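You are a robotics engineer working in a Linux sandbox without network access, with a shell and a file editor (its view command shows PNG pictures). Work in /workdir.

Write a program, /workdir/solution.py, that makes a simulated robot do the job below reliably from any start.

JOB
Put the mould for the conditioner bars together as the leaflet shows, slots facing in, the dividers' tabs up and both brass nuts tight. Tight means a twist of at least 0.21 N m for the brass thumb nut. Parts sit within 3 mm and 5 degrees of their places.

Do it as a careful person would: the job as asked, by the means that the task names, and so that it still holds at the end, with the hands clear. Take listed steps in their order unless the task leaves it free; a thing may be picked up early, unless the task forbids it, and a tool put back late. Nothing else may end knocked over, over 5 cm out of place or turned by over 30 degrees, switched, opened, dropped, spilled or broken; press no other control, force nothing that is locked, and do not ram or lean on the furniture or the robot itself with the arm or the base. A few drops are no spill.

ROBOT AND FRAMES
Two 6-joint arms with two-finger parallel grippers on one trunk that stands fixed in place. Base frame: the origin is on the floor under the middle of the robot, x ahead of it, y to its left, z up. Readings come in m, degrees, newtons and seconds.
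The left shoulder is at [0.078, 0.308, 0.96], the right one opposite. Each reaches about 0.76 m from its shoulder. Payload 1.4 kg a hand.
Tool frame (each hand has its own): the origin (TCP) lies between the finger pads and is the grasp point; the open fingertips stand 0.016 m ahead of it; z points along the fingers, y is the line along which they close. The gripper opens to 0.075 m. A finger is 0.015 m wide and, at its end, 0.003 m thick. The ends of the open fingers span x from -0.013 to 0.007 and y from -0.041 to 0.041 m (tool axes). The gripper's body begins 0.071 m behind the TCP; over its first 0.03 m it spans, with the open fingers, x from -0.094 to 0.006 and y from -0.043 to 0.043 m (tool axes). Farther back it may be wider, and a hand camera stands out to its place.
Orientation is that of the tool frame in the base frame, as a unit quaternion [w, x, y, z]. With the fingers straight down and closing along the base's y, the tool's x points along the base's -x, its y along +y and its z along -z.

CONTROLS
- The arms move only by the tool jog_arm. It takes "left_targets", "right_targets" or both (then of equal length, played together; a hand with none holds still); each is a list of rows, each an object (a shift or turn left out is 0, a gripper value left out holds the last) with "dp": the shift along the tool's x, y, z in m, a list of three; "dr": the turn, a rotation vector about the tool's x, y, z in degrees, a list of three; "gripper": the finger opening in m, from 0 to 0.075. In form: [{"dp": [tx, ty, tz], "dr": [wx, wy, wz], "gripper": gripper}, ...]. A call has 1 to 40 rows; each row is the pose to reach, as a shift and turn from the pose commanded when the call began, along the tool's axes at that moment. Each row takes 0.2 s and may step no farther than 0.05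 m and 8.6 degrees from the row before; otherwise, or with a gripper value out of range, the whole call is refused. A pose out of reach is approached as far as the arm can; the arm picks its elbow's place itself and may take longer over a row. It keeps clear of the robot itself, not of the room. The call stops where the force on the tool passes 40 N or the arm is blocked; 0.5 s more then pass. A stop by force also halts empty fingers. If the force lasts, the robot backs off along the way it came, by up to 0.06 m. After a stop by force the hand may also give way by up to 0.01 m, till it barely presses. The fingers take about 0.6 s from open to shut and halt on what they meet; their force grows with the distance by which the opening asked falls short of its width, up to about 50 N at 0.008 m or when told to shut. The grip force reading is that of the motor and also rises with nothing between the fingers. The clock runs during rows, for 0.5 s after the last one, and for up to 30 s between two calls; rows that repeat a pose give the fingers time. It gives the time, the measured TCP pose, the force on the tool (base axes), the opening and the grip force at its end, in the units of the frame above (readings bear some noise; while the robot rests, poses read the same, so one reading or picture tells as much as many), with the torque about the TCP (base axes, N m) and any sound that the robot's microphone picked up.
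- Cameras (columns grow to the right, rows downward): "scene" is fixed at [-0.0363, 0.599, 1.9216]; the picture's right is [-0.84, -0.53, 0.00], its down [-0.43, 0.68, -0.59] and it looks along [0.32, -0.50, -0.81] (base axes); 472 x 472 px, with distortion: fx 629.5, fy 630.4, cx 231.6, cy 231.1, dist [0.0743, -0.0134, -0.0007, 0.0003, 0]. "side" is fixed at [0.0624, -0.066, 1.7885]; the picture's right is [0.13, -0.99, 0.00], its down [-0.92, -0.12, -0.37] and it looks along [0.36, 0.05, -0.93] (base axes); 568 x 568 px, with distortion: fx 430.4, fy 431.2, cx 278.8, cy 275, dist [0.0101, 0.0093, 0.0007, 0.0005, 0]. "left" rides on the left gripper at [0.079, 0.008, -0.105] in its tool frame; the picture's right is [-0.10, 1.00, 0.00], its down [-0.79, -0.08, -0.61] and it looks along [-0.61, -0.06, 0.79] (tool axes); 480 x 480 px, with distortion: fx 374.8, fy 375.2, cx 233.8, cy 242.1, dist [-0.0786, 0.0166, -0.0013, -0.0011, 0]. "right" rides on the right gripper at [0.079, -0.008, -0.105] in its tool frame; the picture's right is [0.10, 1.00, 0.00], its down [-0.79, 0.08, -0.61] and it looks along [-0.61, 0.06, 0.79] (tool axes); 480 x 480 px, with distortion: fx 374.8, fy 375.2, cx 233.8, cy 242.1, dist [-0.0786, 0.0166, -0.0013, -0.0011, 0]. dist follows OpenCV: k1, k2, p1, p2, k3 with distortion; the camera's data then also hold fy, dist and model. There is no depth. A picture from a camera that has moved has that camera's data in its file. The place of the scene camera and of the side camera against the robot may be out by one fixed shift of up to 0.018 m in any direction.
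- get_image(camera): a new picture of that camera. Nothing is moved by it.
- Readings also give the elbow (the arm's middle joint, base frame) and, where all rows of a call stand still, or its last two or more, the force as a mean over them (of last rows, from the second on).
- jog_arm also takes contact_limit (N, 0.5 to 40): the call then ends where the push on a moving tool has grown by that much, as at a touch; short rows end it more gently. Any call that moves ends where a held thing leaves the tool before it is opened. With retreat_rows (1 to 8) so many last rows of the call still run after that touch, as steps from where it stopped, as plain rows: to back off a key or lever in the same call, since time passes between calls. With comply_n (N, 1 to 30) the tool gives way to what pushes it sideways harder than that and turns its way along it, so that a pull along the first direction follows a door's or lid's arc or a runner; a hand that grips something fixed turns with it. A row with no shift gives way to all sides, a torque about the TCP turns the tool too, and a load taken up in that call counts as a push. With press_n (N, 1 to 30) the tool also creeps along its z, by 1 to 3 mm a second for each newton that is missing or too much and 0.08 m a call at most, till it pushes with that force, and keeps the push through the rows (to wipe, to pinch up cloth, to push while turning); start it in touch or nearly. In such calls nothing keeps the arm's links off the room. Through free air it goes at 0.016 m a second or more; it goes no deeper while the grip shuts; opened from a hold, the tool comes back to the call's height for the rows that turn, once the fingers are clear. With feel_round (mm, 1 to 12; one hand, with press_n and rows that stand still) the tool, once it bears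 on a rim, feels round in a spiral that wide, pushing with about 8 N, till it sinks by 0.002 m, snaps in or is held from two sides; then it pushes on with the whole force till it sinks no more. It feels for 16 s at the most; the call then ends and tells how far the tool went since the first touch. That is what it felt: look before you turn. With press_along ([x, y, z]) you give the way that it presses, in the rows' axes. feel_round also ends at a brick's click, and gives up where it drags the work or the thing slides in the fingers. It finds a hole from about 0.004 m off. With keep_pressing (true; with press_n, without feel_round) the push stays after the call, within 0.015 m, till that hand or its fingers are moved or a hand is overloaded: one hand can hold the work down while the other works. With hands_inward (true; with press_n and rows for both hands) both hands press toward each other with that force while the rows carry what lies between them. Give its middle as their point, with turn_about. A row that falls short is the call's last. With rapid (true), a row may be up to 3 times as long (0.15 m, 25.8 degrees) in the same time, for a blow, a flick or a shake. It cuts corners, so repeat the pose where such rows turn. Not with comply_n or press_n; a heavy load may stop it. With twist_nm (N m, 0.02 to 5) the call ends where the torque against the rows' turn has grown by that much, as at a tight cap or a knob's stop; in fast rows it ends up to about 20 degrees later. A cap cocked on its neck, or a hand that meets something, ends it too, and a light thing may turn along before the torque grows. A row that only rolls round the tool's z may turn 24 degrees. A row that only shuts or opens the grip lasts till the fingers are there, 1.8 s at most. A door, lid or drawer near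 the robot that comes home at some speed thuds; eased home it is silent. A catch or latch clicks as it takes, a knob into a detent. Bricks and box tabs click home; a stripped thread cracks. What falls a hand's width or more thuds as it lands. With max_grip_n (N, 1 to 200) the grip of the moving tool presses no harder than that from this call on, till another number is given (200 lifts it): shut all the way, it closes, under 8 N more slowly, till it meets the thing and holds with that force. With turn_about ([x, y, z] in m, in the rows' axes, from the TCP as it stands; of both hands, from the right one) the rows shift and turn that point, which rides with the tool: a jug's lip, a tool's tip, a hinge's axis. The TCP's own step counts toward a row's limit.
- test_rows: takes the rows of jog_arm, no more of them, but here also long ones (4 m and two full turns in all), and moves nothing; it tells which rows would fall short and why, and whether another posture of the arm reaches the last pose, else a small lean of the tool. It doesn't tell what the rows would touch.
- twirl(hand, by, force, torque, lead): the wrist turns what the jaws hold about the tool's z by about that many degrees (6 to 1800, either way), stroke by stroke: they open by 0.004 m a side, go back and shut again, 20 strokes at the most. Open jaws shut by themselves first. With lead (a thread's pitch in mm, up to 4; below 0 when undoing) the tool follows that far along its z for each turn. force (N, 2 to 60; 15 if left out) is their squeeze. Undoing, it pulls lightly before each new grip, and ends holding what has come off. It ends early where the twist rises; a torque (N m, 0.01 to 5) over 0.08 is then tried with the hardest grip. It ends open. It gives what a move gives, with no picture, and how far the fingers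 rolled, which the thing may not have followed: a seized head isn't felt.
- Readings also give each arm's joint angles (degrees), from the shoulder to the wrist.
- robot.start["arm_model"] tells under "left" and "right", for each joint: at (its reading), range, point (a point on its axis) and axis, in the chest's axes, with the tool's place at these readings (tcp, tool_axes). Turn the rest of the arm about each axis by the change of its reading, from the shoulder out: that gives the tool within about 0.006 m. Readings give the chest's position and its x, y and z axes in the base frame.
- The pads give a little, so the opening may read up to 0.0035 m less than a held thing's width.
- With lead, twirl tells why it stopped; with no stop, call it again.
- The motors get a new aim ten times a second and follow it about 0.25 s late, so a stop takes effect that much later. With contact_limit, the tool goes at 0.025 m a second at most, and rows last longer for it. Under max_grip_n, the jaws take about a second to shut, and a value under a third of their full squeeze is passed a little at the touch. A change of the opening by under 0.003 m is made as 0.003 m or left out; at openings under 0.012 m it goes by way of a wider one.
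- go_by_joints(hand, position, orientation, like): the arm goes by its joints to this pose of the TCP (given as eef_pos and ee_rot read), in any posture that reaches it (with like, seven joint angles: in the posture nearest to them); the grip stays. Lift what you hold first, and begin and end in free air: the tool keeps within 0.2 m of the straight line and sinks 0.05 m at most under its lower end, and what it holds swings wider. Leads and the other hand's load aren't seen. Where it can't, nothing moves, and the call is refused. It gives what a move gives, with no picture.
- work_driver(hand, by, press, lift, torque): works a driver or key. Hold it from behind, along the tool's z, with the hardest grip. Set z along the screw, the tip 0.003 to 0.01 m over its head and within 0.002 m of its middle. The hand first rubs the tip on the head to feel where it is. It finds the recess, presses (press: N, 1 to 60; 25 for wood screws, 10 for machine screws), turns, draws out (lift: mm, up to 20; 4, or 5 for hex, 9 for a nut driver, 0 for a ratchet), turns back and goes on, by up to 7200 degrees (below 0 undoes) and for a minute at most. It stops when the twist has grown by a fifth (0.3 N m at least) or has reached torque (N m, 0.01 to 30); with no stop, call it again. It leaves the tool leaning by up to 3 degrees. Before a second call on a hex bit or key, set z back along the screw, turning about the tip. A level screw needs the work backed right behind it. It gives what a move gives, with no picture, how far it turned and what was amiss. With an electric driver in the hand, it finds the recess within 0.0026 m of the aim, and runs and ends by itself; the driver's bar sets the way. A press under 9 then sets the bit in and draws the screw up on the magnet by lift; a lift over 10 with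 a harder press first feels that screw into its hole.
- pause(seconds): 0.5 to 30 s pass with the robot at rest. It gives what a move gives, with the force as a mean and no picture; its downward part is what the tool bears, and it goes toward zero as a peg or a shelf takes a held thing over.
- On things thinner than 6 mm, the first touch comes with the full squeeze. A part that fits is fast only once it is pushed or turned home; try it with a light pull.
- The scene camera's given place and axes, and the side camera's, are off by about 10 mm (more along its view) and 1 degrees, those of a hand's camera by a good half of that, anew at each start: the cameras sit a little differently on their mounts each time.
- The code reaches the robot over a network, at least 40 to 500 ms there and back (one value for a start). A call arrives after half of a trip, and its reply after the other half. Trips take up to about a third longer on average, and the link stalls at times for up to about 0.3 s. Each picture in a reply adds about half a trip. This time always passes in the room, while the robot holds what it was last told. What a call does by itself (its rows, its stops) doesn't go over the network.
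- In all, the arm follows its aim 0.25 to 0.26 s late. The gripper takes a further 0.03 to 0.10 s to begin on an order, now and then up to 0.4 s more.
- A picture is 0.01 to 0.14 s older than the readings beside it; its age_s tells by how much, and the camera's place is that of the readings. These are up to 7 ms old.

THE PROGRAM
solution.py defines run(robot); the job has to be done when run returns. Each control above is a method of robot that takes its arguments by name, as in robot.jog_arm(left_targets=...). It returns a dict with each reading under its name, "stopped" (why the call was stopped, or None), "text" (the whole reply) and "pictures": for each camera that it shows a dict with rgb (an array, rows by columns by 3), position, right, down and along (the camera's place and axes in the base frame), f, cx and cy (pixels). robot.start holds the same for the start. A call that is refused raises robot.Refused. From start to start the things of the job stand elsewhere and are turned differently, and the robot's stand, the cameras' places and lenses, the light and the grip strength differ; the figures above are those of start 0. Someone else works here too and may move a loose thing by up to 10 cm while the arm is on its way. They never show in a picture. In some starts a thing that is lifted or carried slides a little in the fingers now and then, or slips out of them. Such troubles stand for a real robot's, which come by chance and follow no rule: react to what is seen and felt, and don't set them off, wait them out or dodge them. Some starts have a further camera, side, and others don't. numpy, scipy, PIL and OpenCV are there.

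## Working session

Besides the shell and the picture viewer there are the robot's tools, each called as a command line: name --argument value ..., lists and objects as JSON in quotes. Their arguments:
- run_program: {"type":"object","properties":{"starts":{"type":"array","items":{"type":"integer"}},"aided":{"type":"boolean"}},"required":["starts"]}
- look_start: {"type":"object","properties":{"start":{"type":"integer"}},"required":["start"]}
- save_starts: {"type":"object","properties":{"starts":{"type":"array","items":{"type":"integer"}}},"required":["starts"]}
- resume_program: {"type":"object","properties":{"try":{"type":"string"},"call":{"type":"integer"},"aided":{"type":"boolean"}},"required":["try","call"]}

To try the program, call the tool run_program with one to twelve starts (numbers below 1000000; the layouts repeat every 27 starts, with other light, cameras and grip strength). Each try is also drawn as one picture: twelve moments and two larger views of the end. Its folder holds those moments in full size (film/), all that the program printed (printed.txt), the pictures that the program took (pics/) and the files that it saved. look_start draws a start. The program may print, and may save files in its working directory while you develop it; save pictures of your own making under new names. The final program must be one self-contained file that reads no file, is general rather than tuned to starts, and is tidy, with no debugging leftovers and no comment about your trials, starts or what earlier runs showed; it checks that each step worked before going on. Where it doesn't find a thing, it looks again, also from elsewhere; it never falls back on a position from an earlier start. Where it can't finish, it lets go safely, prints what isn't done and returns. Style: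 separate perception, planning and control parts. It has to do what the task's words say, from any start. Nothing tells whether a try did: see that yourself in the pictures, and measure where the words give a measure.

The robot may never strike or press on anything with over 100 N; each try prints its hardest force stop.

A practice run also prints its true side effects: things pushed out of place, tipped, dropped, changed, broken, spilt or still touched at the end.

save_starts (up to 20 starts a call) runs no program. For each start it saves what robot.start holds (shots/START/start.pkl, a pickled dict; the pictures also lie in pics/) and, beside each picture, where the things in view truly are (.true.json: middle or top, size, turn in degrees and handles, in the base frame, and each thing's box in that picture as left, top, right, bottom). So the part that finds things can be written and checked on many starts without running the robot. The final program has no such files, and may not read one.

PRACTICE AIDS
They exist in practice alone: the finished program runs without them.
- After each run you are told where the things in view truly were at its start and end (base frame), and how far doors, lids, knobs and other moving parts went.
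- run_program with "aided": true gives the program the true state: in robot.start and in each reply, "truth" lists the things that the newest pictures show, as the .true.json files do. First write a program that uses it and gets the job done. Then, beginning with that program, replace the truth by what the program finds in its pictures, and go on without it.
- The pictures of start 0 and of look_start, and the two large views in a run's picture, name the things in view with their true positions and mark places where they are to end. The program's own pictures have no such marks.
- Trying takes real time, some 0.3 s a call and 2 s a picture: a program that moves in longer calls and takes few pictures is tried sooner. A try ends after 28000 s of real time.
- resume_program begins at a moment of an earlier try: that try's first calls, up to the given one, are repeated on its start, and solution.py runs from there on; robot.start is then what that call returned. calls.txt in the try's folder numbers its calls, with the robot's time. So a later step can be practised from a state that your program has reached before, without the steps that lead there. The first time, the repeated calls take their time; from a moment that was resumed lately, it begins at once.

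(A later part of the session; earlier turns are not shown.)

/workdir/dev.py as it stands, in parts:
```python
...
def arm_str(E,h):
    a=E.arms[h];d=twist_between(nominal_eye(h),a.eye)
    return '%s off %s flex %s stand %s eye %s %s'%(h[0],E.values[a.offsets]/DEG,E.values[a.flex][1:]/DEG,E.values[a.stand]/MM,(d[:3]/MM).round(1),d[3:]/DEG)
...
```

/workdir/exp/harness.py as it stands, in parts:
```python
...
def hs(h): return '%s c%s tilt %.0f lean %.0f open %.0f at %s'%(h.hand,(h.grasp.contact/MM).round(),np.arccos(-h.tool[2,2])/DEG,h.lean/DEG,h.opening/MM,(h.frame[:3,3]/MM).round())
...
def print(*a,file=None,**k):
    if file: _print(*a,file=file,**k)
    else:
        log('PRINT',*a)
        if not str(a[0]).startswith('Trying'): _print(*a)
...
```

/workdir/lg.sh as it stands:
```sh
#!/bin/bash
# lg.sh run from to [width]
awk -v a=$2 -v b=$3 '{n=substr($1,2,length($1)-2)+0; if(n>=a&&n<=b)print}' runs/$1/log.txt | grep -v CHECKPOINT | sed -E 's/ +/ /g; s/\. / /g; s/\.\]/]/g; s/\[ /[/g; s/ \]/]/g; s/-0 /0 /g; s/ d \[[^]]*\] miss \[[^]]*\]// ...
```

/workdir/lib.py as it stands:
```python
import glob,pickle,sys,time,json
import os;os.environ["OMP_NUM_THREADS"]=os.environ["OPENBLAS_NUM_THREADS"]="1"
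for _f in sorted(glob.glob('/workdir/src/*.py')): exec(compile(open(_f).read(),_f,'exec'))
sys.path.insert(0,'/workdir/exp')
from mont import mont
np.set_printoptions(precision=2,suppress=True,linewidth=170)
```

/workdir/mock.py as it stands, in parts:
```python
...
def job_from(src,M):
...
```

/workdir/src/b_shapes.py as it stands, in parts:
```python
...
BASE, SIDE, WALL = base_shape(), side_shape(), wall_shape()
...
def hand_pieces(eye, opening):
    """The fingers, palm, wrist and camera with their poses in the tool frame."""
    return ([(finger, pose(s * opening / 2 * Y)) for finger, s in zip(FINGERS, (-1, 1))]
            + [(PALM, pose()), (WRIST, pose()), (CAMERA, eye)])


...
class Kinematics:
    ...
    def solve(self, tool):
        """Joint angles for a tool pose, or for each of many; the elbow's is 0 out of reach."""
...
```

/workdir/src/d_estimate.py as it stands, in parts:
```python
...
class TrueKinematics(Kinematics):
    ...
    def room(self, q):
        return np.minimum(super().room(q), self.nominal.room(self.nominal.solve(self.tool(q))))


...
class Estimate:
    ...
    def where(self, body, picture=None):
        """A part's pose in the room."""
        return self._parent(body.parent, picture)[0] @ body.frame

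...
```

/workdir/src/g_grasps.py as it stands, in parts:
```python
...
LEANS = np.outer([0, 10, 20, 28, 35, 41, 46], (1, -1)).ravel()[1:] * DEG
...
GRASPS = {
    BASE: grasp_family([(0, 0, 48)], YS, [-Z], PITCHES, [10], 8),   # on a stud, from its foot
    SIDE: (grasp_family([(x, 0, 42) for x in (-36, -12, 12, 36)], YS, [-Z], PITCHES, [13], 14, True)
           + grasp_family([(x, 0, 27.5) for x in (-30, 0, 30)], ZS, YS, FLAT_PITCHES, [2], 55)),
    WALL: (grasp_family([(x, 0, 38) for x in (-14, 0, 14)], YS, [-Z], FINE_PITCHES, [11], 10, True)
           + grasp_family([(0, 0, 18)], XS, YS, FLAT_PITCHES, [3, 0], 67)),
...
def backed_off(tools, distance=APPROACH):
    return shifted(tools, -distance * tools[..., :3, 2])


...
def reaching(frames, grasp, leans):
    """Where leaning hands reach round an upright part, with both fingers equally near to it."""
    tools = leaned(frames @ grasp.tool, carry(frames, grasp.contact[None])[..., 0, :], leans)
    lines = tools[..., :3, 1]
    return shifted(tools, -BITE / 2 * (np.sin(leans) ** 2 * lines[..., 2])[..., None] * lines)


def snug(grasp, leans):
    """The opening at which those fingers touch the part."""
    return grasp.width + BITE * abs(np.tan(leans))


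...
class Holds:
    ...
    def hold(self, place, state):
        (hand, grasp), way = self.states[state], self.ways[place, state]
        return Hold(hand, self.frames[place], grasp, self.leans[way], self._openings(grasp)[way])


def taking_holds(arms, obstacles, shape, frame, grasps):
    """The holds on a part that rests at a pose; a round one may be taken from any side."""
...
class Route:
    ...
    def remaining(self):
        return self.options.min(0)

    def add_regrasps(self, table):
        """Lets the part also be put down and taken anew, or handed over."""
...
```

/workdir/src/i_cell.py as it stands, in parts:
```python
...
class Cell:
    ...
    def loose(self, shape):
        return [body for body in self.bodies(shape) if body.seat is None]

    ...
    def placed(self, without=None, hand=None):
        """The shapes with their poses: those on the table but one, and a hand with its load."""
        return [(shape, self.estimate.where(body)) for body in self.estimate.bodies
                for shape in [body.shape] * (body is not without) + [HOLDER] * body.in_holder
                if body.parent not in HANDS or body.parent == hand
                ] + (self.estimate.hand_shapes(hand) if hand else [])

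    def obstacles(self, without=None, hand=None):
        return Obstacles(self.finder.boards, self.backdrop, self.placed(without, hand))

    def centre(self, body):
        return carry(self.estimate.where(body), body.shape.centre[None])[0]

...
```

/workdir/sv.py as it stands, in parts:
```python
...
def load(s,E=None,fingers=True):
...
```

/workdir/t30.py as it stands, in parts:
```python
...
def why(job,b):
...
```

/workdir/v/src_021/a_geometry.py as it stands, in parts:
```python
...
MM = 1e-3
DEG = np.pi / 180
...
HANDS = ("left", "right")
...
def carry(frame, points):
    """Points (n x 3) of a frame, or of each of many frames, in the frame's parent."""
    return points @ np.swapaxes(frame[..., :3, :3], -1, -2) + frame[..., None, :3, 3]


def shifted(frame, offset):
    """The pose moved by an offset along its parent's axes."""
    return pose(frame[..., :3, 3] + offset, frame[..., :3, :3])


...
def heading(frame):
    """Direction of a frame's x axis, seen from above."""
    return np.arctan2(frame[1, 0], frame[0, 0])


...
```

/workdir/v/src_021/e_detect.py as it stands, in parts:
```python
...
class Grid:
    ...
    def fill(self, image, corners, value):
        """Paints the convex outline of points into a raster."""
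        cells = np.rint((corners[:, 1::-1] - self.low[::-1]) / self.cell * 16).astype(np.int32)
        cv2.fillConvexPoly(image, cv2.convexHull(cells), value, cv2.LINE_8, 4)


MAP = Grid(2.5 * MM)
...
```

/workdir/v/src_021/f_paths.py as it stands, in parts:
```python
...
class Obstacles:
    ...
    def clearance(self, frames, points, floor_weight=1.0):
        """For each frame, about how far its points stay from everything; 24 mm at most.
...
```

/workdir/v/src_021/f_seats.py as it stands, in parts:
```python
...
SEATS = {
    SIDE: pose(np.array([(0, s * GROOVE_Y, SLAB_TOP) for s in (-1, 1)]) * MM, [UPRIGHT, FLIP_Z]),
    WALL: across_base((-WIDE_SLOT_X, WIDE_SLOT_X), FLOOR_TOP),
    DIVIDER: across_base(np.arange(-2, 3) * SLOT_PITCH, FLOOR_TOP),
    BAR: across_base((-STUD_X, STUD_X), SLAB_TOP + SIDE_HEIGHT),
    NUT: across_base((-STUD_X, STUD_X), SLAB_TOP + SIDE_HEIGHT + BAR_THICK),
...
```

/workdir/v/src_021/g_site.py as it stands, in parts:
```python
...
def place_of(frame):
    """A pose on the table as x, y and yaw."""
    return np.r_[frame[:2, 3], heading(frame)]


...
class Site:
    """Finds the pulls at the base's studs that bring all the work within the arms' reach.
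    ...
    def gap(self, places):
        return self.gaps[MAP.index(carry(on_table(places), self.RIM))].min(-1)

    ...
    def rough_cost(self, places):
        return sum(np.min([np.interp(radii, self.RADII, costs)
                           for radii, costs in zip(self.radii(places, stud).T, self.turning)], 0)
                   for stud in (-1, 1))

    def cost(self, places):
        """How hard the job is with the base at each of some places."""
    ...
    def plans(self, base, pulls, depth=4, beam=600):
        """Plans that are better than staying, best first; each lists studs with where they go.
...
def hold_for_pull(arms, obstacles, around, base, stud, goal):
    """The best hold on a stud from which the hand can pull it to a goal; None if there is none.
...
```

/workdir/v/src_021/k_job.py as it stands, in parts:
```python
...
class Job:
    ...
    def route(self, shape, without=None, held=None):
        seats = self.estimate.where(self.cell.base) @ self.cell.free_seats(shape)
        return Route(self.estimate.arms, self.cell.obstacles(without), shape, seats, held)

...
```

```bash
cd /workdir && cat ev.sh; ./ev.sh 021_start7 | cut -c1-170 | tail -40; ls runs/021_start7/*.pkl | tr '\n' ' '; ./ev.sh 021_start13 | cut -c1-170 | tail -30; ls runs/021_start13/*.pkl | tr '\n' ' '; cat mock.py
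```

```text
#!/bin/bash
# events of a run: ev.sh 019_start0
grep -E "^\[[0-9]+\] (DRAG|PICK|PUT_DOWN|HAND_OVER|PRINT|TIGHTEN|SITED|PUSH_HOME|DESCENDED|SEARCH|SURVEY|PUSH )|REPLY|Traceback" runs/$1/log.txt | sed -E 's/ +/ /g; s/\. / /g; s/\.\]/]/g; s/\[ /[/g' | sed -E "s/(REPLY jog_arm) time_s.*(stopped|out of reach)/\1 \2/" | cut -c1-${2:-150}
[0] SURVEY t=0 
[52] DRAG t=94 right c[0 0 48] tilt 20 lean 0 open 32 at [519 -154 740] stud -1 by [-60 104] from [612 -109 26]
[59] DRAGGED [566 -49 0]
[65] SITED [568 -56 -2]
[65] PICK t=149 side left c[-12 0 42] tilt 49 lean 30 open 53 at [653 165 749]
[75] PRINT Trying again: the side can't be made out in the fingers.
[76] PUSH_HOME t=177 side left c[-12 0 42] tilt 39 lean 0 open 30 at [569 -19 760] seat [-0 36]
[78] PRINT Trying again: the side has slid in the fingers.
[79] PUSH_HOME t=185 side left c[-12 0 42] tilt 40 lean 0 open 30 at [569 -19 760] seat [-0 36]
[93] DESCENDED True [0.6 -0.7 1.4] [-0.4 -0.1 -0 ]
[96] PICK t=207 side left c[12 0 42] tilt 42 lean 38 open 56 at [710 183 748]
[106] PUT_DOWN t=236 left c[12 0 42] tilt 20 lean 0 open 38 at [560 132 748]
[113] PICK t=261 side right c[-36 0 42] tilt 40 lean 0 open 38 at [556 135 748]
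[123] PUSH_HOME t=283 side right c[-36 0 42] tilt 40 lean 0 open 30 at [567 -95 760] seat [-0 -36]
[138] DESCENDED True [-0.9 -0.4 1 ] [0 -0.1 0 ]
[141] PICK t=307 end wall right c[0 0 38] tilt 45 lean 0 open 34 at [687 -439 748]
[151] PUSH_HOME t=324 end wall right c[0 0 38] tilt 45 lean 0 open 26 at [493 -54 768] seat [-76 0]
[170] DESCENDED True [-0.5 0.9 1.4] [0.3 0.2 0 ]
[173] PRINT Trying again: the end wall can't be taken where it is.
[174] SEARCH t=370 end wall
[182] PRINT Trying again: the end wall can't be taken where it is.
[182] SEARCH t=389 end wall
[190] PRINT Trying again: the end wall can't be taken where it is.
[190] SEARCH t=415 end wall
[198] PRINT Trying again: the end wall can't be taken where it is.
[198] SEARCH t=442 end wall
[206] PRINT Trying again: the end wall can't be taken where it is.
[206] SEARCH t=469 end wall
[214] PRINT Trying again: the end wall can't be taken where it is.
[214] SEARCH t=494 end wall
[222] PRINT Trying again: the end wall can't be taken where it is.
[222] SEARCH t=520 end wall
[230] PRINT Trying again: the end wall can't be taken where it is.
[230] PRINT CAPPED
[230] PRINT MB 293 calls 230 sim 545 real 948 robot 644
runs/021_start7/ck106.pkl runs/021_start7/ck113.pkl runs/021_start7/ck123.pkl runs/021_start7/ck141.pkl runs/021_start7/ck151.pkl runs/021_start7/ck173.pkl runs/021_start7/ck182.pkl runs/021_start7/ck190.pkl runs/021_start7/ck198.pkl runs/021_start7/ck206.pkl runs/021_start7/ck214.pkl runs/021_start7/ck222.pkl runs/021_start7/ck230.pkl runs/021_start7/ck52.pkl runs/021_start7/ck65.pkl runs/021_start7/ck76.pkl runs/021_start7/ck79.pkl runs/021_start7/ck96.pkl runs/021_start7/raw.pkl [0] SURVEY t=0 
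[53] DRAG t=99 right c[0 0 48] tilt 30 lean 0 open 32 at [549 -19 740] stud 1 by [-21 -118] from [457 -65 26]
[63] DRAGGED [443 -145 -1]
[69] SITED [446 -137 -3]
[69] PICK t=161 side left c[12 0 42] tilt 30 lean 0 open 38 at [467 229 749]
[78] PUSH_HOME t=186 side left c[12 0 42] tilt 29 lean 0 open 30 at [448 -101 760] seat [-0 37]
[92] DESCENDED True [-0.4 0.6 2.2] [-0 -0 0]
[95] PUSH t=212 side left c[-31 0 7] tilt 40 lean 0 open 60 at [644 203 740] by [-50 -6 0]
[105] SEARCH t=244 side
[113] PRINT Trying again: the side can't be taken where it is.
[113] SEARCH t=260 side
[121] PRINT Trying again: the side can't be taken where it is.
[121] SEARCH t=305 side
[129] PRINT Trying again: the side can't be taken where it is.
[129] SEARCH t=352 side
[137] PRINT Trying again: the side can't be taken where it is.
[137] SEARCH t=394 side
[145] PRINT Trying again: the side can't be taken where it is.
[145] SEARCH t=437 side
[153] PRINT Trying again: the side can't be taken where it is.
[153] SEARCH t=475 side
[161] PRINT Trying again: the side can't be taken where it is.
[161] SEARCH t=513 side
[169] PRINT Trying again: the side can't be taken where it is.
[169] SEARCH t=551 side
[177] PRINT Trying again: the side can't be taken where it is.
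[177] SEARCH t=593 side
[185] PRINT Trying again: the side can't be taken where it is.
[185] PRINT CAPPED
[185] PRINT MB 313 calls 185 sim 634 real 1177 robot 642
runs/021_start13/ck113.pkl runs/021_start13/ck121.pkl runs/021_start13/ck129.pkl runs/021_start13/ck137.pkl runs/021_start13/ck145.pkl runs/021_start13/ck153.pkl runs/021_start13/ck161.pkl runs/021_start13/ck169.pkl runs/021_start13/ck177.pkl runs/021_start13/ck185.pkl runs/021_start13/ck53.pkl runs/021_start13/ck69.pkl runs/021_start13/ck78.pkl runs/021_start13/ck95.pkl runs/021_start13/raw.pkl # dry run without physics or pictures: the estimate is the truth. usage: mock.py <ckpt or 008-start> ...
from sv import *
import lib,types
G=vars(lib);exec(compile(open('/workdir/exp/harness.py').read(),'harness','exec'),G);globals().update({k:v for k,v in G.items() if k not in('__name__','print')})
class Mock:
    class Refused(Exception): pass
    def __init__(s,q):
        s.q=q;s.c={h:q[h].copy() for h in HANDS};s.w=dict(left=.075,right=.075);s.t=0;s.K={h:Kinematics(h) for h in HANDS};s.width=0;s.job=None;s.fast=False;s.hits={};s.start=s.reply()
    def reply(s):
        o=dict(stopped=None,text='time_s',time_s=s.t)
        for h in HANDS:o.update({h+'_joint angles':np.insert(s.q[h]/DEG,2,0),h+'_eef_pos':s.K[h].tool(s.q[h])[:3,3],h+'_grip_width':s.w[h],h+'_moment':[0,0,0],h+'_contact_force':[0,0,0],h+'_grip_force':0})
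        return o
    def pause(s,seconds): s.t+=seconds;return s.reply()
    def go_by_joints(s,hand,position,orientation,like): s.c[hand]=np.delete(like,2)*DEG;s.t+=1;return s.reply()
    def jog_arm(s,**k):
        h='left' if 'left_targets' in k else 'right';K=s.K[h];T0=K.tool(s.c[h]);last=T0;arm=s.job.cell.arms[h];rows=k[h+'_targets'];assert 0<len(rows)<=40
        for r in rows:
            T=T0@pose(r['dp'],rot(np.array(r['dr'])*DEG));d=twist_between(last,T);assert length(d[:3])<.05 and length(d[3:])<8.6*DEG and 0<=r['gripper']<=.075;last=T
            c=K.solve(T)
            if K.room(c)<-9*DEG: log('MOCK out of reach',c/DEG)
            s.c[h]=c;e=c-s.q[h]-arm.offset(c);f=arm.lead[:,1]*0+FRICTION
            q=s.q[h]+np.sign(e)*(abs(e)-f).clip(0);s.t+=.2
            if s.contact is not None:
                # forces are taken up by what is touched
                q=s.q[h]+np.sign(e-s.contact)*(abs(e-s.contact)-f).clip(0)
            if not(s.fast and K.tool(q)[2,3]>K.tool(s.q[h])[2,3]+1e-3): s.q[h]=q
            s.w[h]=r['gripper'] if r['gripper']>0 else s.w[h] if arm.load else s.width
            s.check(h,arm)
        s.t+=.8;return s.reply()
    contact=None
    def check(s,h,arm):
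        cell=s.job.cell;E=cell.estimate;st=arm.state;T=arm.kinematics.tool(s.q[h]+E.joint_errors(h,s.q[h],st.lag,st.noise))
        P=carry(T,hand_points(st.eye,s.w[h],True));L=carry(T@arm.load.frame,thin_out(arm.load.shape.points,.008)) if arm.load else P[:0]
        def hit(n,d):
            if d<-2.5*MM and d<s.hits.get((n,_ROBOT[0].n),0)-1e-3: s.hits[n,_ROBOT[0].n]=d;log('MOCK HIT',n,'%.1f'%(d/MM))
        for nm,Q in(('hand',P),('load',L)):
            if not len(Q): continue
            hit(nm+'/ground',(Q[:,2]-np.where(cell.finder.boards[MAP.index(Q)],BOARD_Z,TABLE_Z)).min()+1*MM)
            for sh,F in cell.placed(arm.load or s.target,other(h)):
                l=carry(inverse(F),Q);l=l[length(l-sh.centre)<sh.radius]
                if len(l) and not(nm=='load' and sh is BASE and arm.load.shape in(BAR,NUT)):hit(nm+'/'+sh.name,sh.depth(l).min()+(1*MM if nm=='load' else 0))
    target=None
def patch(M):
    Arm.picture=lambda a:a.hand
    Cell.sight=lambda c,p,b,d=None:True
    Finder.refine=lambda f,b,p:p
    lost=[]
    @after(Cell,'lose')
    def _(old,c,b):
        if b is not c.base and b in c.estimate.bodies and b.parent is None:lost.append((b.shape,b.frame,b.in_holder))
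        old(c,b)
    def search(c,s):
        c.last_seen.pop(s,0)
        if not lost: raise Trouble('mock search')
        while lost:
            sh,F,h=lost.pop();c.estimate.add_body(sh,F,spread(1,1)).in_holder=h
    Cell.search=search
    @after(Handling,'push')
    def _(old,s,b,*a): M[0].target=b;return old(s,b,*a)
    Cell.survey=lambda c:None
    @after(Handling,'close_in')
    def _(old,s,arm,b,hold,f):
        M[0].width=hold.grasp.width-.5*MM;M[0].target=b if hold.lean or b.shape is BASE else None;return old(s,arm,b,hold,f)
    @after(Arm,'follow')
    def _(old,arm,path,*a,force=0*Z,**k):
        m=M[0];m.fast=force[2]>0
        if k.get('max_grip_n')==HARDEST:m.width=.027
        if force.any():m.contact=arm.offset(arm.reading,force)-arm.offset(arm.reading)
        try:return old(arm,path,*a,force=0*Z,**k) if not m.__setattr__('contact',None) else 0
        finally:m.fast=False
    low=[False]
    Arm.twist=lambda a:.35*low[0]
    @after(Screwing,'turn')
    def _(old,s,p):
        low[0]=s.height<.3*MM;return old(s,p)
    Screwing.look=lambda s:True
    G['checkpoint']=lambda *a:None
def job_from(src,M):
    if src.isdigit():
        f=f'v/job{src}.pkl'
        if not os.path.exists(f):
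            m=Mock({h:polar_posture(Kinematics(h),*PARKING) for h in HANDS});_ROBOT[0]=Logged(m);job=Job(_ROBOT[0]);c=job.cell
            E,P=load(int(src),c.estimate);c.base=c.finder.find_base(P);c.finder.map_boards(P);c.take_stock(P)
            for a in c.arms.values():a.read(m.start)
            with open(f,'wb') as o:G['_P'](o).dump(job)
        src=f
    _ROBOT[0]=Logged(types.SimpleNamespace(start={},Refused=Mock.Refused));job=G['_U'](open(src,'rb')).load()
    M[0]=m=Mock({h:a.reading.copy() for h,a in job.cell.arms.items()});m.job=job;_ROBOT[0].r=m
    for h,a in job.cell.arms.items():m.c[h]=a.command.copy();m.w[h]=a.state.opening
    return job
if __name__=='__main__':
    M=[None];os.makedirs('v/mock',exist_ok=True);_LOG[0]=open('/dev/null','w')
    for src in sys.argv[1:]: job_from(src,M)
    patch(M)
    for src in sys.argv[1:]:
        name=src.split('start')[-1].split('/')[0];_LOG[0]=open(f'v/mock/{name}.txt','w');job=job_from(src,M);t=time.time();stock(job.cell)
        try:job.run()
        except (Exception,Enough): import traceback;_print(traceback.format_exc()[-250:])
        txt=open(f'v/mock/{name}.txt').read()
        _print(name,'sim %.0f cpu %.0f'%(M[0].t,time.time()-t),{k:txt.count('] '+k+' ') for k in('DRAG','PICK','PUT_DOWN','HAND_OVER','PUSH','TROUBLE','MOCK')},flush=True)
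```

```bash
cd /workdir && sed -i 's/    Cell.sight=lambda c,p,b,d=None:True/    Cell.sight=lambda c,p,b,d=None:True;Cell.sight_load=lambda c,p,b:True/' mock.py && cat > t52.py <<'E'
from t30 import *
job=job_from('runs/021_start7/ck173.pkl',[0]);c=job.cell
for b in c.estimate.bodies: print(b.shape.name,(c.centre(b)/MM).round(),round(heading(c.estimate.where(b))/DEG))
b=c.loose(WALL)[0];why(job,b)
for h in HANDS: print(h,job.estimate.arms[h].kinematics.limits/DEG,arm_str(job.estimate,h))
E
python3 t52.py; ls runs/021_start7/; ls shots/7/pics
```

```text
base [568. -57. 788.] -2
side [568. -21. 788.] 178
side [566. -94. 788.] -2
end wall [492. -54. 792.] -92
end wall [ 695. -368.  771.] 174
divider [ 533. -512.  784.] 174
divider [ 555. -313.  783.] 174
divider [ 538. -462.  784.] 174
divider [ 544. -412.  784.] 174
divider [ 549. -363.  784.] 174
clamp bar [451. 283. 755.] 1
clamp bar [565. 305. 754.] 115
nut [530. 161. 757.] 0
nut [751. 119. 758.] 1
end wall [ 0.69 -0.37  0.77] 5
    right c[14.  0. 38.] tilt 40 lean 0 open 34 at [ 695. -369.  748.] [17.  0. 42.] [24. 24. 24.  2.] 18.396699722084918
    right c[ 0.  0. 38.] tilt 40 lean 0 open 34 at [ 695. -369.  748.] [ 3.  0. 42.] [24. 24. 24.  0.] 6.897631487085697
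    right c[ 0.  0. 38.] tilt 45 lean 0 open 34 at [ 695. -369.  748.] [ 4.  0. 42.] [24.  24.  24.  -5.8] 21.79466731606267
    right c[14.  0. 38.] tilt 45 lean 0 open 34 at [ 695. -369.  748.] [18.  0. 42.] [24.  24.  24.  -5.9] 29.988891376468736
left [[-120.02  -89.26   32.    -85.77    1.59 -117.76]
 [ 119.98  116.74  175.     90.23  177.59  118.24]] l off [-0.02 -1.26 -0.    2.23 -0.41  0.24] flex [ 0.11  0.05  0.1  -0.01  0.02] stand [10.74  3.33 -2.16] eye [13.  -0.3 -8.4] [-0.23 -0.27 -0.3 ]
right [[-120.61  -88.62   32.42  -90.14    0.52 -120.37]
 [ 119.39  117.38  175.42   85.86  176.52  115.63]] r off [-0.61 -0.62  0.42 -2.14 -1.48 -2.37] flex [ 0.07 -0.    0.22  0.2  -0.09] stand [-8.33 -0.29  3.27] eye [ 6.8 -4.1 -2.8] [ 0.47 -0.14  0.37]
calls.txt
ck106.pkl
ck113.pkl
ck123.pkl
ck141.pkl
ck151.pkl
ck173.pkl
ck182.pkl
ck190.pkl
ck198.pkl
ck206.pkl
ck214.pkl
ck222.pkl
ck230.pkl
ck52.pkl
ck65.pkl
ck76.pkl
ck79.pkl
ck96.pkl
film
film.png
log.txt
ov
pics
printed.txt
raw.pkl
solution.py
000_left.json
000_left.png
000_left.true.json
000_right.json
000_right.png
000_right.true.json
000_scene.json
000_scene.png
000_scene.true.json
000_side.json
000_side.png
000_side.true.json
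```

View /workdir/runs/021_start7/film.png

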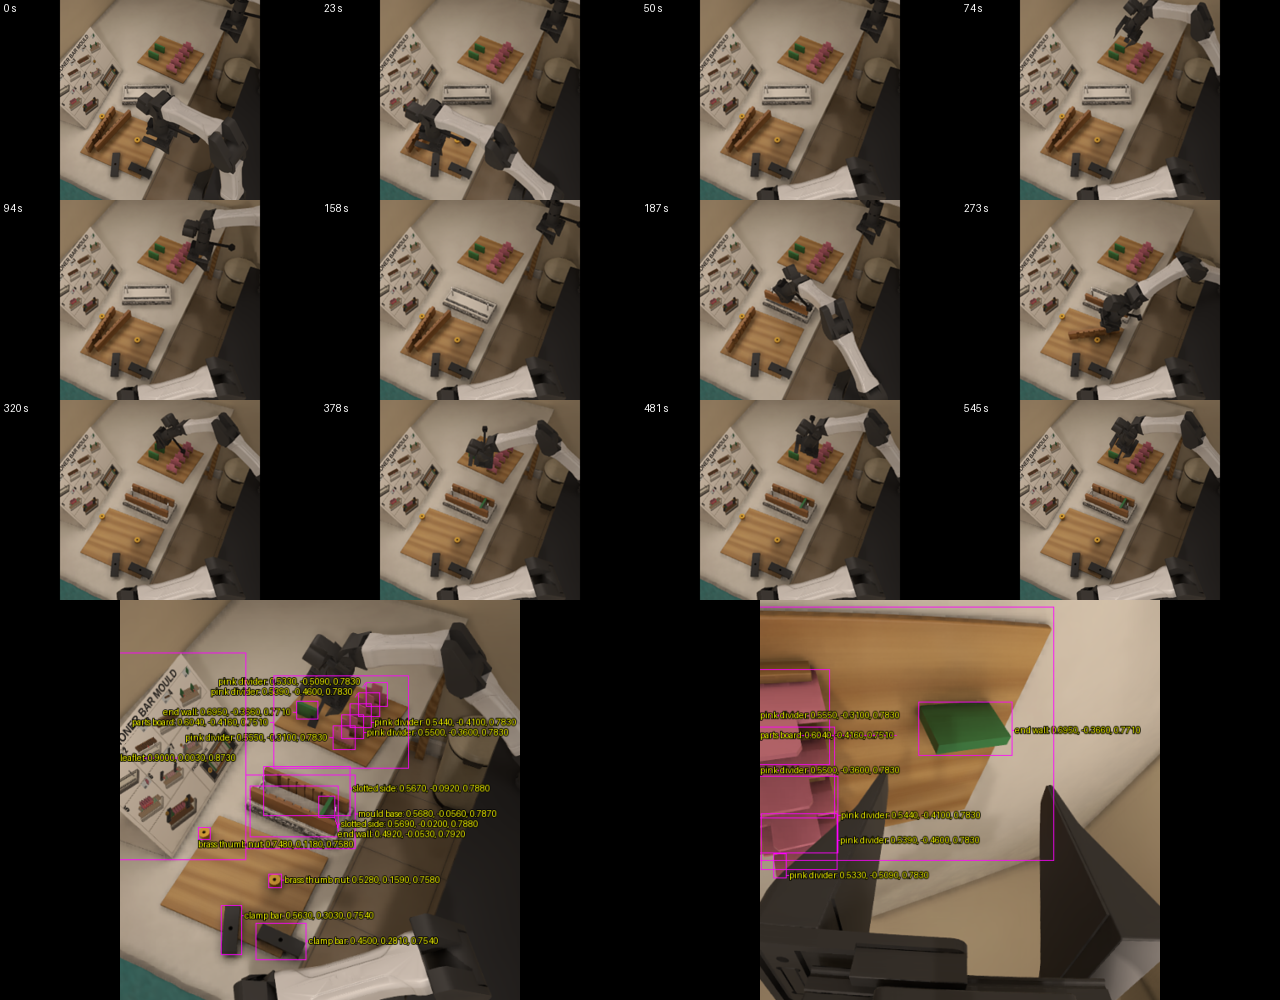

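```bash
cd /workdir && cat > t52.py <<'E'
from t30 import *
job=job_from('runs/021_start7/ck173.pkl',[0]);c=job.cell
b=c.loose(WALL)[0];F=c.estimate.where(b);obs=c.obstacles(b)
H=taking_holds(c.estimate.arms,obs,WALL,F,GRASPS[WALL])
r=job.route(WALL,b);d=r.remaining.copy();r.add_regrasps(c.table)
for s in np.flatnonzero(np.isfinite(H.costs[0])): print(hs(H.hold(0,s)),H.costs[0,s].round(2),d[s].round(2),r.remaining[s].round(2))
arm=c.estimate.arms['right']
for g in GRASPS[WALL]:
  for l in LEANS:
    T=reaching(F,g,l);room=arm.kinematics.room(arm.kinematics.solve(T))/DEG
    if room>0 and g.swings:
        Q=[np.vstack([carry(f,np.vstack([sh.skin,sh.corners])) for sh,f in hand_pieces(arm.eye,snug(g,l)+.014)[i:j]]) for i,j in((0,2),(2,3),(3,4),(4,5))]
        print((g.contact/MM).round(),'tilt %.0f lean %.0f room %.1f'%(np.arccos(-T[2,2])/DEG,l/DEG,room),[round(obs.clearance(T[None],q,3)[0]/MM,1) for q in Q],'rise room %.1f back %.1f'%tuple(arm.kinematics.room(arm.kinematics.solve(t))/DEG for t in(shifted(T,.02*Z),backed_off(T))))
E
python3 t52.py
```

```text
right c[ 0.  0. 38.] tilt 40 lean 0 open 34 at [ 695. -369.  748.] 1.59 inf inf
right c[14.  0. 38.] tilt 40 lean 0 open 34 at [ 695. -369.  748.] 0.91 inf inf
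[-14.   0.  38.] tilt 45 lean 0 room 11.6 [np.float64(24.0), np.float64(24.0), np.float64(24.0), np.float64(-25.5)] rise room 10.3 back 30.6
[-14.   0.  38.] tilt 46 lean 10 room 11.2 [np.float64(24.0), np.float64(24.0), np.float64(24.0), np.float64(-23.5)] rise room 10.0 back 30.3
[-14.   0.  38.] tilt 46 lean -10 room 11.3 [np.float64(24.0), np.float64(24.0), np.float64(24.0), np.float64(-17.8)] rise room 10.1 back 30.3
[-14.   0.  38.] tilt 49 lean 20 room 10.3 [np.float64(24.0), np.float64(24.0), np.float64(24.0), np.float64(-22.0)] rise room 9.4 back 29.4
[-14.   0.  38.] tilt 48 lean -20 room 10.5 [np.float64(24.0), np.float64(24.0), np.float64(24.0), np.float64(-19.4)] rise room 9.6 back 29.6
[-14.   0.  38.] tilt 52 lean 28 room 9.2 [np.float64(24.0), np.float64(24.0), np.float64(24.0), np.float64(-20.3)] rise room 8.6 back 28.3
[-14.   0.  38.] tilt 51 lean -28 room 9.5 [np.float64(24.0), np.float64(24.0), np.float64(24.0), np.float64(-31.2)] rise room 8.9 back 28.6
[-14.   0.  38.] tilt 55 lean 35 room 7.9 [np.float64(24.0), np.float64(24.0), np.float64(24.0), np.float64(-15.9)] rise room 7.8 back 27.2
[-14.   0.  38.] tilt 55 lean -35 room 8.3 [np.float64(24.0), np.float64(24.0), np.float64(24.0), np.float64(-32.7)] rise room 8.1 back 27.5
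[-14.   0.  38.] tilt 58 lean 41 room 6.6 [np.float64(24.0), np.float64(24.0), np.float64(24.0), np.float64(-15.4)] rise room 6.9 back 26.0
[-14.   0.  38.] tilt 58 lean -41 room 7.0 [np.float64(24.0), np.float64(24.0), np.float64(24.0), np.float64(-34.4)] rise room 7.3 back 26.3
[-14.   0.  38.] tilt 61 lean 46 room 5.4 [np.float64(20.1), np.float64(24.0), np.float64(24.0), np.float64(-15.2)] rise room 6.2 back 24.9
[-14.   0.  38.] tilt 61 lean -46 room 5.8 [np.float64(20.7), np.float64(24.0), np.float64(24.0), np.float64(-36.0)] rise room 6.6 back 25.3
[ 0.  0. 38.] tilt 45 lean 0 room 21.8 [np.float64(24.0), np.float64(24.0), np.float64(24.0), np.float64(-5.8)] rise room 20.8 back 37.5
[ 0.  0. 38.] tilt 46 lean 10 room 21.5 [np.float64(24.0), np.float64(24.0), np.float64(24.0), np.float64(-14.6)] rise room 20.6 back 37.2
[ 0.  0. 38.] tilt 46 lean -10 room 21.6 [np.float64(24.0), np.float64(24.0), np.float64(24.0), np.float64(-4.1)] rise room 20.7 back 37.3
[ 0.  0. 38.] tilt 49 lean 20 room 20.8 [np.float64(24.0), np.float64(24.0), np.float64(24.0), np.float64(-21.6)] rise room 20.1 back 36.4
[ 0.  0. 38.] tilt 48 lean -20 room 21.0 [np.float64(24.0), np.float64(24.0), np.float64(24.0), np.float64(-7.5)] rise room 20.3 back 36.6
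[ 0.  0. 38.] tilt 52 lean 28 room 20.0 [np.float64(24.0), np.float64(24.0), np.float64(24.0), np.float64(-20.4)] rise room 19.5 back 35.5
[ 0.  0. 38.] tilt 51 lean -28 room 20.2 [np.float64(24.0), np.float64(24.0), np.float64(24.0), np.float64(-31.3)] rise room 19.7 back 35.7
[ 0.  0. 38.] tilt 55 lean 35 room 19.0 [np.float64(24.0), np.float64(24.0), np.float64(24.0), np.float64(-19.9)] rise room 18.8 back 34.4
[ 0.  0. 38.] tilt 55 lean -35 room 19.2 [np.float64(24.0), np.float64(24.0), np.float64(24.0), np.float64(-32.8)] rise room 19.1 back 34.6
[ 0.  0. 38.] tilt 58 lean 41 room 18.0 [np.float64(24.0), np.float64(24.0), np.float64(24.0), np.float64(-19.4)] rise room 18.2 back 33.3
[ 0.  0. 38.] tilt 58 lean -41 room 18.3 [np.float64(24.0), np.float64(24.0), np.float64(24.0), np.float64(-34.4)] rise room 18.5 back 33.6
[ 0.  0. 38.] tilt 61 lean 46 room 17.1 [np.float64(20.0), np.float64(24.0), np.float64(24.0), np.float64(-15.3)] rise room 17.6 back 32.3
[ 0.  0. 38.] tilt 61 lean -46 room 17.4 [np.float64(20.5), np.float64(24.0), np.float64(20.9), np.float64(-36.1)] rise room 17.9 back 32.7
[ 0.  0. 38.] tilt 40 lean 0 room 6.9 [np.float64(24.0), np.float64(24.0), np.float64(24.0), np.float64(0.0)] rise room 4.9 back 25.5
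[ 0.  0. 38.] tilt 41 lean 10 room 6.5 [np.float64(24.0), np.float64(24.0), np.float64(24.0), np.float64(-10.6)] rise room 4.5 back 25.1
[ 0.  0. 38.] tilt 41 lean -10 room 6.6 [np.float64(24.0), np.float64(24.0), np.float64(24.0), np.float64(-16.0)] rise room 4.7 back 25.2
[ 0.  0. 38.] tilt 44 lean 20 room 5.3 [np.float64(24.0), np.float64(24.0), np.float64(24.0), np.float64(-10.9)] rise room 3.6 back 24.0
[ 0.  0. 38.] tilt 44 lean -20 room 5.5 [np.float64(24.0), np.float64(24.0), np.float64(24.0), np.float64(-17.7)] rise room 3.8 back 24.2
[ 0.  0. 38.] tilt 48 lean 28 room 3.7 [np.float64(24.0), np.float64(24.0), np.float64(24.0), np.float64(-6.5)] rise room 2.4 back 22.6
[ 0.  0. 38.] tilt 47 lean -28 room 4.1 [np.float64(24.0), np.float64(24.0), np.float64(24.0), np.float64(-19.8)] rise room 2.8 back 22.9
[ 0.  0. 38.] tilt 51 lean 35 room 2.0 [np.float64(24.0), np.float64(24.0), np.float64(24.0), np.float64(-5.4)] rise room 1.2 back 21.1
[ 0.  0. 38.] tilt 51 lean -35 room 2.4 [np.float64(24.0), np.float64(24.0), np.float64(24.0), np.float64(-21.6)] rise room 1.6 back 21.5
[ 0.  0. 38.] tilt 55 lean 41 room 0.2 [np.float64(24.0), np.float64(24.0), np.float64(24.0), np.float64(2.0)] rise room -0.0 back 19.6
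[ 0.  0. 38.] tilt 55 lean -41 room 0.7 [np.float64(24.0), np.float64(24.0), np.float64(24.0), np.float64(0.0)] rise room 0.5 back 20.0
[14.  0. 38.] tilt 45 lean 0 room 30.0 [np.float64(24.0), np.float64(24.0), np.float64(24.0), np.float64(-5.9)] rise room 29.1 back 43.8
[14.  0. 38.] tilt 46 lean 10 room 29.8 [np.float64(24.0), np.float64(24.0), np.float64(24.0), np.float64(-14.7)] rise room 29.0 back 43.5
[14.  0. 38.] tilt 46 lean -10 room 29.8 [np.float64(24.0), np.float64(24.0), np.float64(24.0), np.float64(-4.2)] rise room 29.0 back 43.6
[14.  0. 38.] tilt 49 lean 20 room 29.1 [np.float64(24.0), np.float64(24.0), np.float64(24.0), np.float64(-18.0)] rise room 28.5 back 42.7
[14.  0. 38.] tilt 48 lean -20 room 29.3 [np.float64(24.0), np.float64(24.0), np.float64(24.0), np.float64(-10.1)] rise room 28.6 back 42.9
[14.  0. 38.] tilt 52 lean 28 room 28.4 [np.float64(24.0), np.float64(24.0), np.float64(24.0), np.float64(-17.1)] rise room 28.0 back 41.8
[14.  0. 38.] tilt 51 lean -28 room 28.6 [np.float64(24.0), np.float64(24.0), np.float64(24.0), np.float64(-11.7)] rise room 28.1 back 42.0
[14.  0. 38.] tilt 55 lean 35 room 27.5 [np.float64(24.0), np.float64(24.0), np.float64(24.0), np.float64(-19.7)] rise room 27.4 back 40.8
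[14.  0. 38.] tilt 55 lean -35 room 27.7 [np.float64(24.0), np.float64(22.6), np.float64(24.0), np.float64(-32.9)] rise room 27.6 back 41.0
[14.  0. 38.] tilt 58 lean 41 room 26.7 [np.float64(24.0), np.float64(24.0), np.float64(24.0), np.float64(-19.5)] rise room 26.8 back 39.8
[14.  0. 38.] tilt 58 lean -41 room 26.9 [np.float64(24.0), np.float64(14.0), np.float64(24.0), np.float64(-31.4)] rise room 27.1 back 40.0
[14.  0. 38.] tilt 61 lean 46 room 25.9 [np.float64(19.8), np.float64(24.0), np.float64(24.0), np.float64(-15.4)] rise room 26.3 back 38.8
[14.  0. 38.] tilt 61 lean -46 room 26.1 [np.float64(20.3), np.float64(14.0), np.float64(20.8), np.float64(-33.0)] rise room 26.6 back 39.1
[14.  0. 38.] tilt 40 lean 0 room 18.4 [np.float64(24.0), np.float64(24.0), np.float64(24.0), np.float64(2.0)] rise room 17.0 back 33.0
[14.  0. 38.] tilt 41 lean 10 room 18.1 [np.float64(24.0), np.float64(24.0), np.float64(24.0), np.float64(-8.2)] rise room 16.7 back 32.7
[14.  0. 38.] tilt 41 lean -10 room 18.2 [np.float64(24.0), np.float64(24.0), np.float64(24.0), np.float64(0.0)] rise room 16.8 back 32.8
[14.  0. 38.] tilt 44 lean 20 room 17.2 [np.float64(24.0), np.float64(24.0), np.float64(24.0), np.float64(-10.9)] rise room 16.1 back 31.7
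[14.  0. 38.] tilt 44 lean -20 room 17.4 [np.float64(24.0), np.float64(24.0), np.float64(24.0), np.float64(-17.8)] rise room 16.3 back 31.9
[14.  0. 38.] tilt 48 lean 28 room 16.1 [np.float64(24.0), np.float64(24.0), np.float64(24.0), np.float64(-10.0)] rise room 15.3 back 30.5
[14.  0. 38.] tilt 47 lean -28 room 16.4 [np.float64(24.0), np.float64(24.0), np.float64(24.0), np.float64(-19.9)] rise room 15.5 back 30.7
[14.  0. 38.] tilt 51 lean 35 room 14.9 [np.float64(24.0), np.float64(24.0), np.float64(24.0), np.float64(-6.0)] rise room 14.4 back 29.2
[14.  0. 38.] tilt 51 lean -35 room 15.3 [np.float64(24.0), np.float64(24.0), np.float64(24.0), np.float64(-21.6)] rise room 14.7 back 29.5
[14.  0. 38.] tilt 55 lean 41 room 13.8 [np.float64(24.0), np.float64(24.0), np.float64(24.0), np.float64(0.0)] rise room 13.7 back 27.9
[14.  0. 38.] tilt 55 lean -41 room 14.1 [np.float64(24.0), np.float64(18.2), np.float64(24.0), np.float64(0.0)] rise room 14.0 back 28.2
[14.  0. 38.] tilt 58 lean 46 room 12.8 [np.float64(19.8), np.float64(24.0), np.float64(24.0), np.float64(2.0)] rise room 13.0 back 26.7
[14.  0. 38.] tilt 58 lean -46 room 13.2 [np.float64(20.3), np.float64(14.0), np.float64(24.0), np.float64(0.0)] rise room 13.4 back 27.1
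```

```bash
cd /workdir && cat > t53.py <<'E'
from t30 import *
import sys
job=job_from(sys.argv[1],[0]);c=job.cell;arms=c.estimate.arms
parts=[(sh,c.estimate.where(b),c.obstacles(b)) for sh in SEATS for b in c.loose(sh)]
site=Site(arms,parts,c.obstacles(c.base),c.table);B=c.estimate.where(c.base);p=place_of(B)
print(p/(MM,MM,DEG),'cost',site.cost(p[None]),'rough',site.rough_cost(p[None]),'gap',site.gap(p[None]),'pulls',job.pulls)
t=time.time();plans=list(itertools.islice(site.plans(B,job.pulls),40));print(len(plans),time.time()-t)
for pl in plans[:40]:
    s,g=pl[0];h=hold_for_pull(arms,c.obstacles(),c.obstacles(c.base),B,s,g)
    print([(int(s),(g/MM).round().tolist()) for s,g in pl],h and hs(h))
im=np.dstack([site.gaps>0,c.table,c.finder.boards]).astype('u1')*120
for sh,F in c.placed(): MAP.fill(im,carry(F,sh.corners),(255,255,255))
cv2.imwrite('v/a.png',cv2.resize(im[::-1,::-1],None,fx=2,fy=2,interpolation=cv2.INTER_NEAREST))
print(MAP.cell,MAP.shape,MAP.points[0,0],MAP.points[-1,-1])
E
python3 t53.py runs/021_start7/ck65.pkl 2>&1 | cut -c1-200; ./lg.sh 021_start7 52 65 200
```

```text
[567.74 -55.84  -1.91] cost [136.99] rough [28.79] gap [0.01] pulls 1
0 1.1844558715820312
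0.0025 (np.int64(280), np.int64(584)) [ 0.18 -0.8 ] [0.88 0.66]
[52] STOCK base [612 -109 787] yaw 26 tilt 0 est-true [0.7 -0.5 0.1] yaw 0.1 tilt 0/0
[52] STOCK side [653 165 776] yaw -101 tilt 1 est-true [1.9 0.8 1.2] yaw -0.0 tilt 1/0
[52] STOCK side [710 183 776] yaw 91 tilt 0 est-true [2.2 0 1.1] yaw 0.3 tilt 0/0
[52] STOCK end wall [687 -439 772] yaw 174 tilt 0 est-true [0.5 -3.6 0.7] yaw -0.2 tilt 0/0
[52] STOCK end wall [695 -369 771] yaw 174 tilt 0 est-true [0.3 -2.7 0.5] yaw -0.1 tilt 0/0
[52] STOCK divider [533 -513 784] yaw 174 tilt 0 est-true [-0.1 -3.8 1.4] yaw -0.2 tilt 0/0
[52] STOCK divider [555 -313 784] yaw 174 tilt 0 est-true [-0.2 -2.8 0.6] yaw -0.2 tilt 0/0
[52] STOCK divider [538 -463 784] yaw 174 tilt 0 est-true [-0.7 -2.8 1] yaw -0.0 tilt 0/0
[52] STOCK divider [544 -413 784] yaw 174 tilt 0 est-true [-0.2 -2.8 0.9] yaw -0.1 tilt 0/0
[52] STOCK divider [549 -363 784] yaw 174 tilt 0 est-true [-0.8 -2.8 0.9] yaw -0.1 tilt 0/0
[52] STOCK clamp bar [451 283 755] yaw 1 tilt 4 est-true [0.3 1.7 1.5] yaw -0.6 tilt 4/5
[52] STOCK clamp bar [565 305 754] yaw 115 tilt 4 est-true [2.3 1.9 0.2] yaw -0.3 tilt 4/5
[52] STOCK nut [530 160 758] yaw 0 tilt 1 est-true [2 1.4 -0.1] yaw 62.9 tilt 1/0
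[52] STOCK nut [751 118 758] yaw 1 tilt 2 est-true [3 0.4 -0.2] yaw -49.3 tilt 2/0
[52] SITE_BASE t=94 
[52] DRAG t=94 right c[0 0 48] tilt 20 lean 0 open 32 at [519 -154 740] stud -1 by [-60 104] from [612 -109 26]
[53] follow r [0.7 0.3 1.7] [0.1 0 0.1] F [2.2, 0.9, -0.1] w 0.0322
[54] sight base True n236 e0.84 col0.89 con0.32 s1.8 shift [0.9 -0.2 2.2] [0.1 -0.3 -0.2] est-true [0.4 -0.8 0.1] yaw 0.0 tilt 0/0
[54] settle [-0.5 -0.3 -0.4] [0 -0.2 -0.2] -> [-0.5 -0.3 -0.4] [0 -0.2 -0.2] 0.2
[55] follow r [-0.6 0 1.7] [-0.1 0 0.1] F [-2.8, -0.4, 0.2] w 0.0322
[55] settle [0.6 0 -1.7] [0.1 0 -0.1] -> [0.6 0 -1.7] [0.1 0 -0.1] 0.9
[56] grip 0.0 -> 0.0073 54.7 moved [-0.1 0.1 0] [0.1 0 -0.1]
[57] follow r [4.3 0.2 -2] [0.8 -0.7 -0.9] F [-0.6, -9.0, 0.7] w 0.0073
[58] follow r [1.3 -1.8 -0.2] [-0.2 -0.2 -0.2] F [1.1, 0.1, -0.6] w 0.0073
[59] follow r [1.3 0.8 -0.7] [0.1 0 -0.2] F [1.5, 1.5, -0.7] w 0.0322
[59] DRAGGED [566 -49 0]
[59] LOOK_ROUND t=138 [566 -49 788]
[60] follow r [0.4 -0.3 2.4] [0.2 -0.4 -0.1] F [-1.5, -1.0, 0.5] w 0.075
[62] follow r [0.8 -0.2 -0.8] [-0.3 0 -0] F [1.3, -0.6, -0.5] w 0.075
[64] follow r [-1.2 1.2 0.6] [0.3 0.3 0.1] F [-0.4, -2.0, 0.2] w 0.075
[65] SITED [568 -56 -2]
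[65] TAKE t=149 
[65] PICK t=149 side left c[-12 0 42] tilt 49 lean 30 open 53 at [653 165 749]
```

View /workdir/v/a.png

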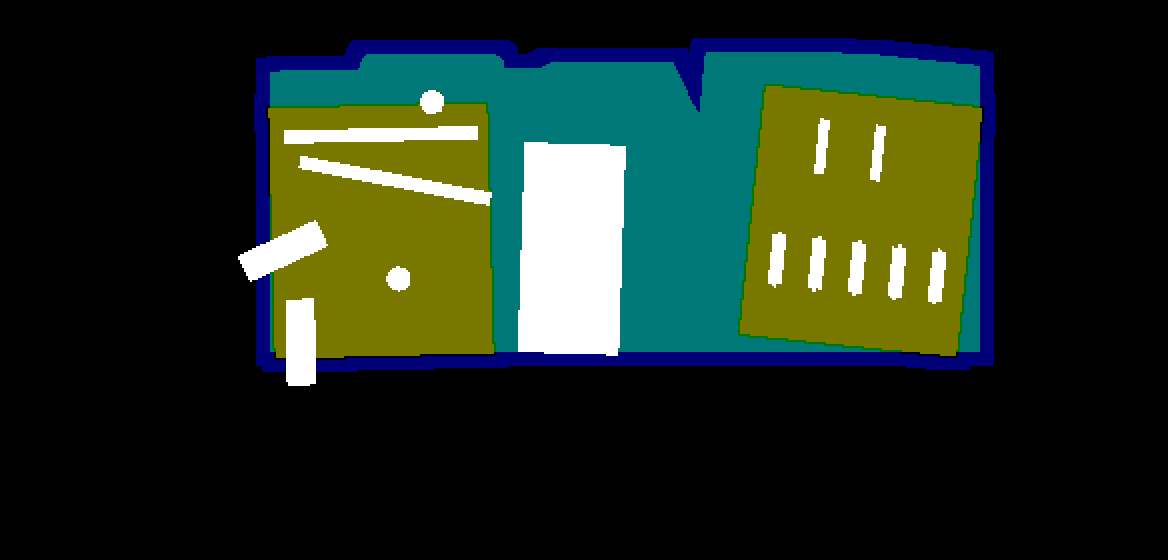

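```bash
cd /workdir && cp v/a.png v/a65.png; python3 t53.py runs/021_start7/ck52.pkl 2>&1 | cut -c1-200 | head -20; grep -a -o "parts board middle[^;]*" runs/021_start7/*.txt | head; python3 -c "
import json
T=json.load(open('shots/7/pics/000_scene.true.json'));T=T['things'] if isinstance(T,dict) else T
for t in T:
    if t['name'] not in ('pink divider',): print(t['name'],t.get('centre') or t.get('top'),t.get('size'),t.get('yaw'))"
```

```text
[ 611.6  -108.54   26.14] cost [235.92] rough [30.95] gap [0.05] pulls 0
40 0.8901529312133789
[(-1, [459.0, -50.0])] right c[ 0.  0. 48.] tilt 20 lean 0 open 32 at [ 519. -154.  740.]
[(-1, [514.0, -124.0]), (-1, [464.0, -38.0])] right c[ 0.  0. 48.] tilt 20 lean 0 open 32 at [ 519. -154.  740.]
[(-1, [488.0, -180.0]), (-1, [466.0, -52.0])] right c[ 0.  0. 48.] tilt 20 lean 0 open 32 at [ 519. -154.  740.]
[(-1, [500.0, -46.0]), (-1, [460.0, -46.0])] right c[ 0.  0. 48.] tilt 20 lean 0 open 32 at [ 519. -154.  740.]
[(-1, [469.0, -67.0])] right c[ 0.  0. 48.] tilt 20 lean 0 open 32 at [ 519. -154.  740.]
[(-1, [496.0, -135.0]), (-1, [466.0, -83.0])] right c[ 0.  0. 48.] tilt 20 lean 0 open 32 at [ 519. -154.  740.]
[(-1, [542.0, -173.0]), (-1, [467.0, -43.0])] right c[ 0.  0. 48.] tilt 20 lean 0 open 32 at [ 519. -154.  740.]
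[(-1, [474.0, -76.0]), (-1, [469.0, -46.0])] right c[ 0.  0. 48.] tilt 20 lean 0 open 32 at [ 519. -154.  740.]
[(-1, [510.0, -105.0]), (-1, [475.0, -44.0])] right c[ 0.  0. 48.] tilt 20 lean 0 open 32 at [ 519. -154.  740.]
[(-1, [499.0, -119.0]), (-1, [485.0, -40.0])] right c[ 0.  0. 48.] tilt 20 lean 0 open 32 at [ 519. -154.  740.]
[(-1, [479.0, -85.0]), (-1, [486.0, -45.0])] right c[ 0.  0. 48.] tilt 20 lean 0 open 32 at [ 519. -154.  740.]
[(-1, [547.0, -164.0]), (-1, [524.0, -145.0]), (-1, [464.0, -41.0]), (-1, [490.0, -189.0])] right c[ 0.  0. 48.] tilt 20 lean 0 open 32 at [ 519. -154.  740.]
[(-1, [549.0, -154.0]), (-1, [484.0, -41.0])] right c[ 0.  0. 48.] tilt 30 lean 0 open 32 at [ 519. -154.  740.]
[(-1, [474.0, -76.0])] right c[ 0.  0. 48.] tilt 20 lean 0 open 32 at [ 519. -154.  740.]
[(-1, [488.0, -180.0])] right c[ 0.  0. 48.] tilt 20 lean 0 open 32 at [ 519. -154.  740.]
[(-1, [514.0, -124.0]), (-1, [468.0, -86.0])] right c[ 0.  0. 48.] tilt 20 lean 0 open 32 at [ 519. -154.  740.]
[(-1, [499.0, -189.0])] right c[ 0.  0. 48.] tilt 20 lean 0 open 32 at [ 519. -154.  740.]
[(-1, [499.0, -119.0]), (-1, [468.0, -94.0])] right c[ 0.  0. 48.] tilt 20 lean 0 open 32 at [ 519. -154.  740.]
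mould base [0.611, -0.108, 0.787] [0.26, 0.124, 0.095] -154.0
slotted side [0.708, 0.183, 0.775] [0.24, 0.014, 0.055] -89.0
end wall [0.695, -0.366, 0.771] [0.01, 0.067, 0.047] -96.0
clamp bar [0.451, 0.281, 0.754] [0.034, 0.104, 0.019] 92.0
slotted side [0.651, 0.164, 0.775] [0.24, 0.014, 0.055] 79.0
end wall [0.687, -0.435, 0.771] [0.01, 0.067, 0.047] -96.0
clamp bar [0.563, 0.303, 0.754] [0.034, 0.104, 0.019] -155.0
brass thumb nut [0.528, 0.159, 0.758] [0.028, 0.028, 0.02] -63.0
brass thumb nut [0.748, 0.118, 0.758] [0.028, 0.028, 0.02] 50.0
parts board [0.593, 0.18, 0.744] [0.27, 0.31, 0.008] -89.0
parts board [0.604, -0.416, 0.751] [0.27, 0.31, 0.022] -96.0
```

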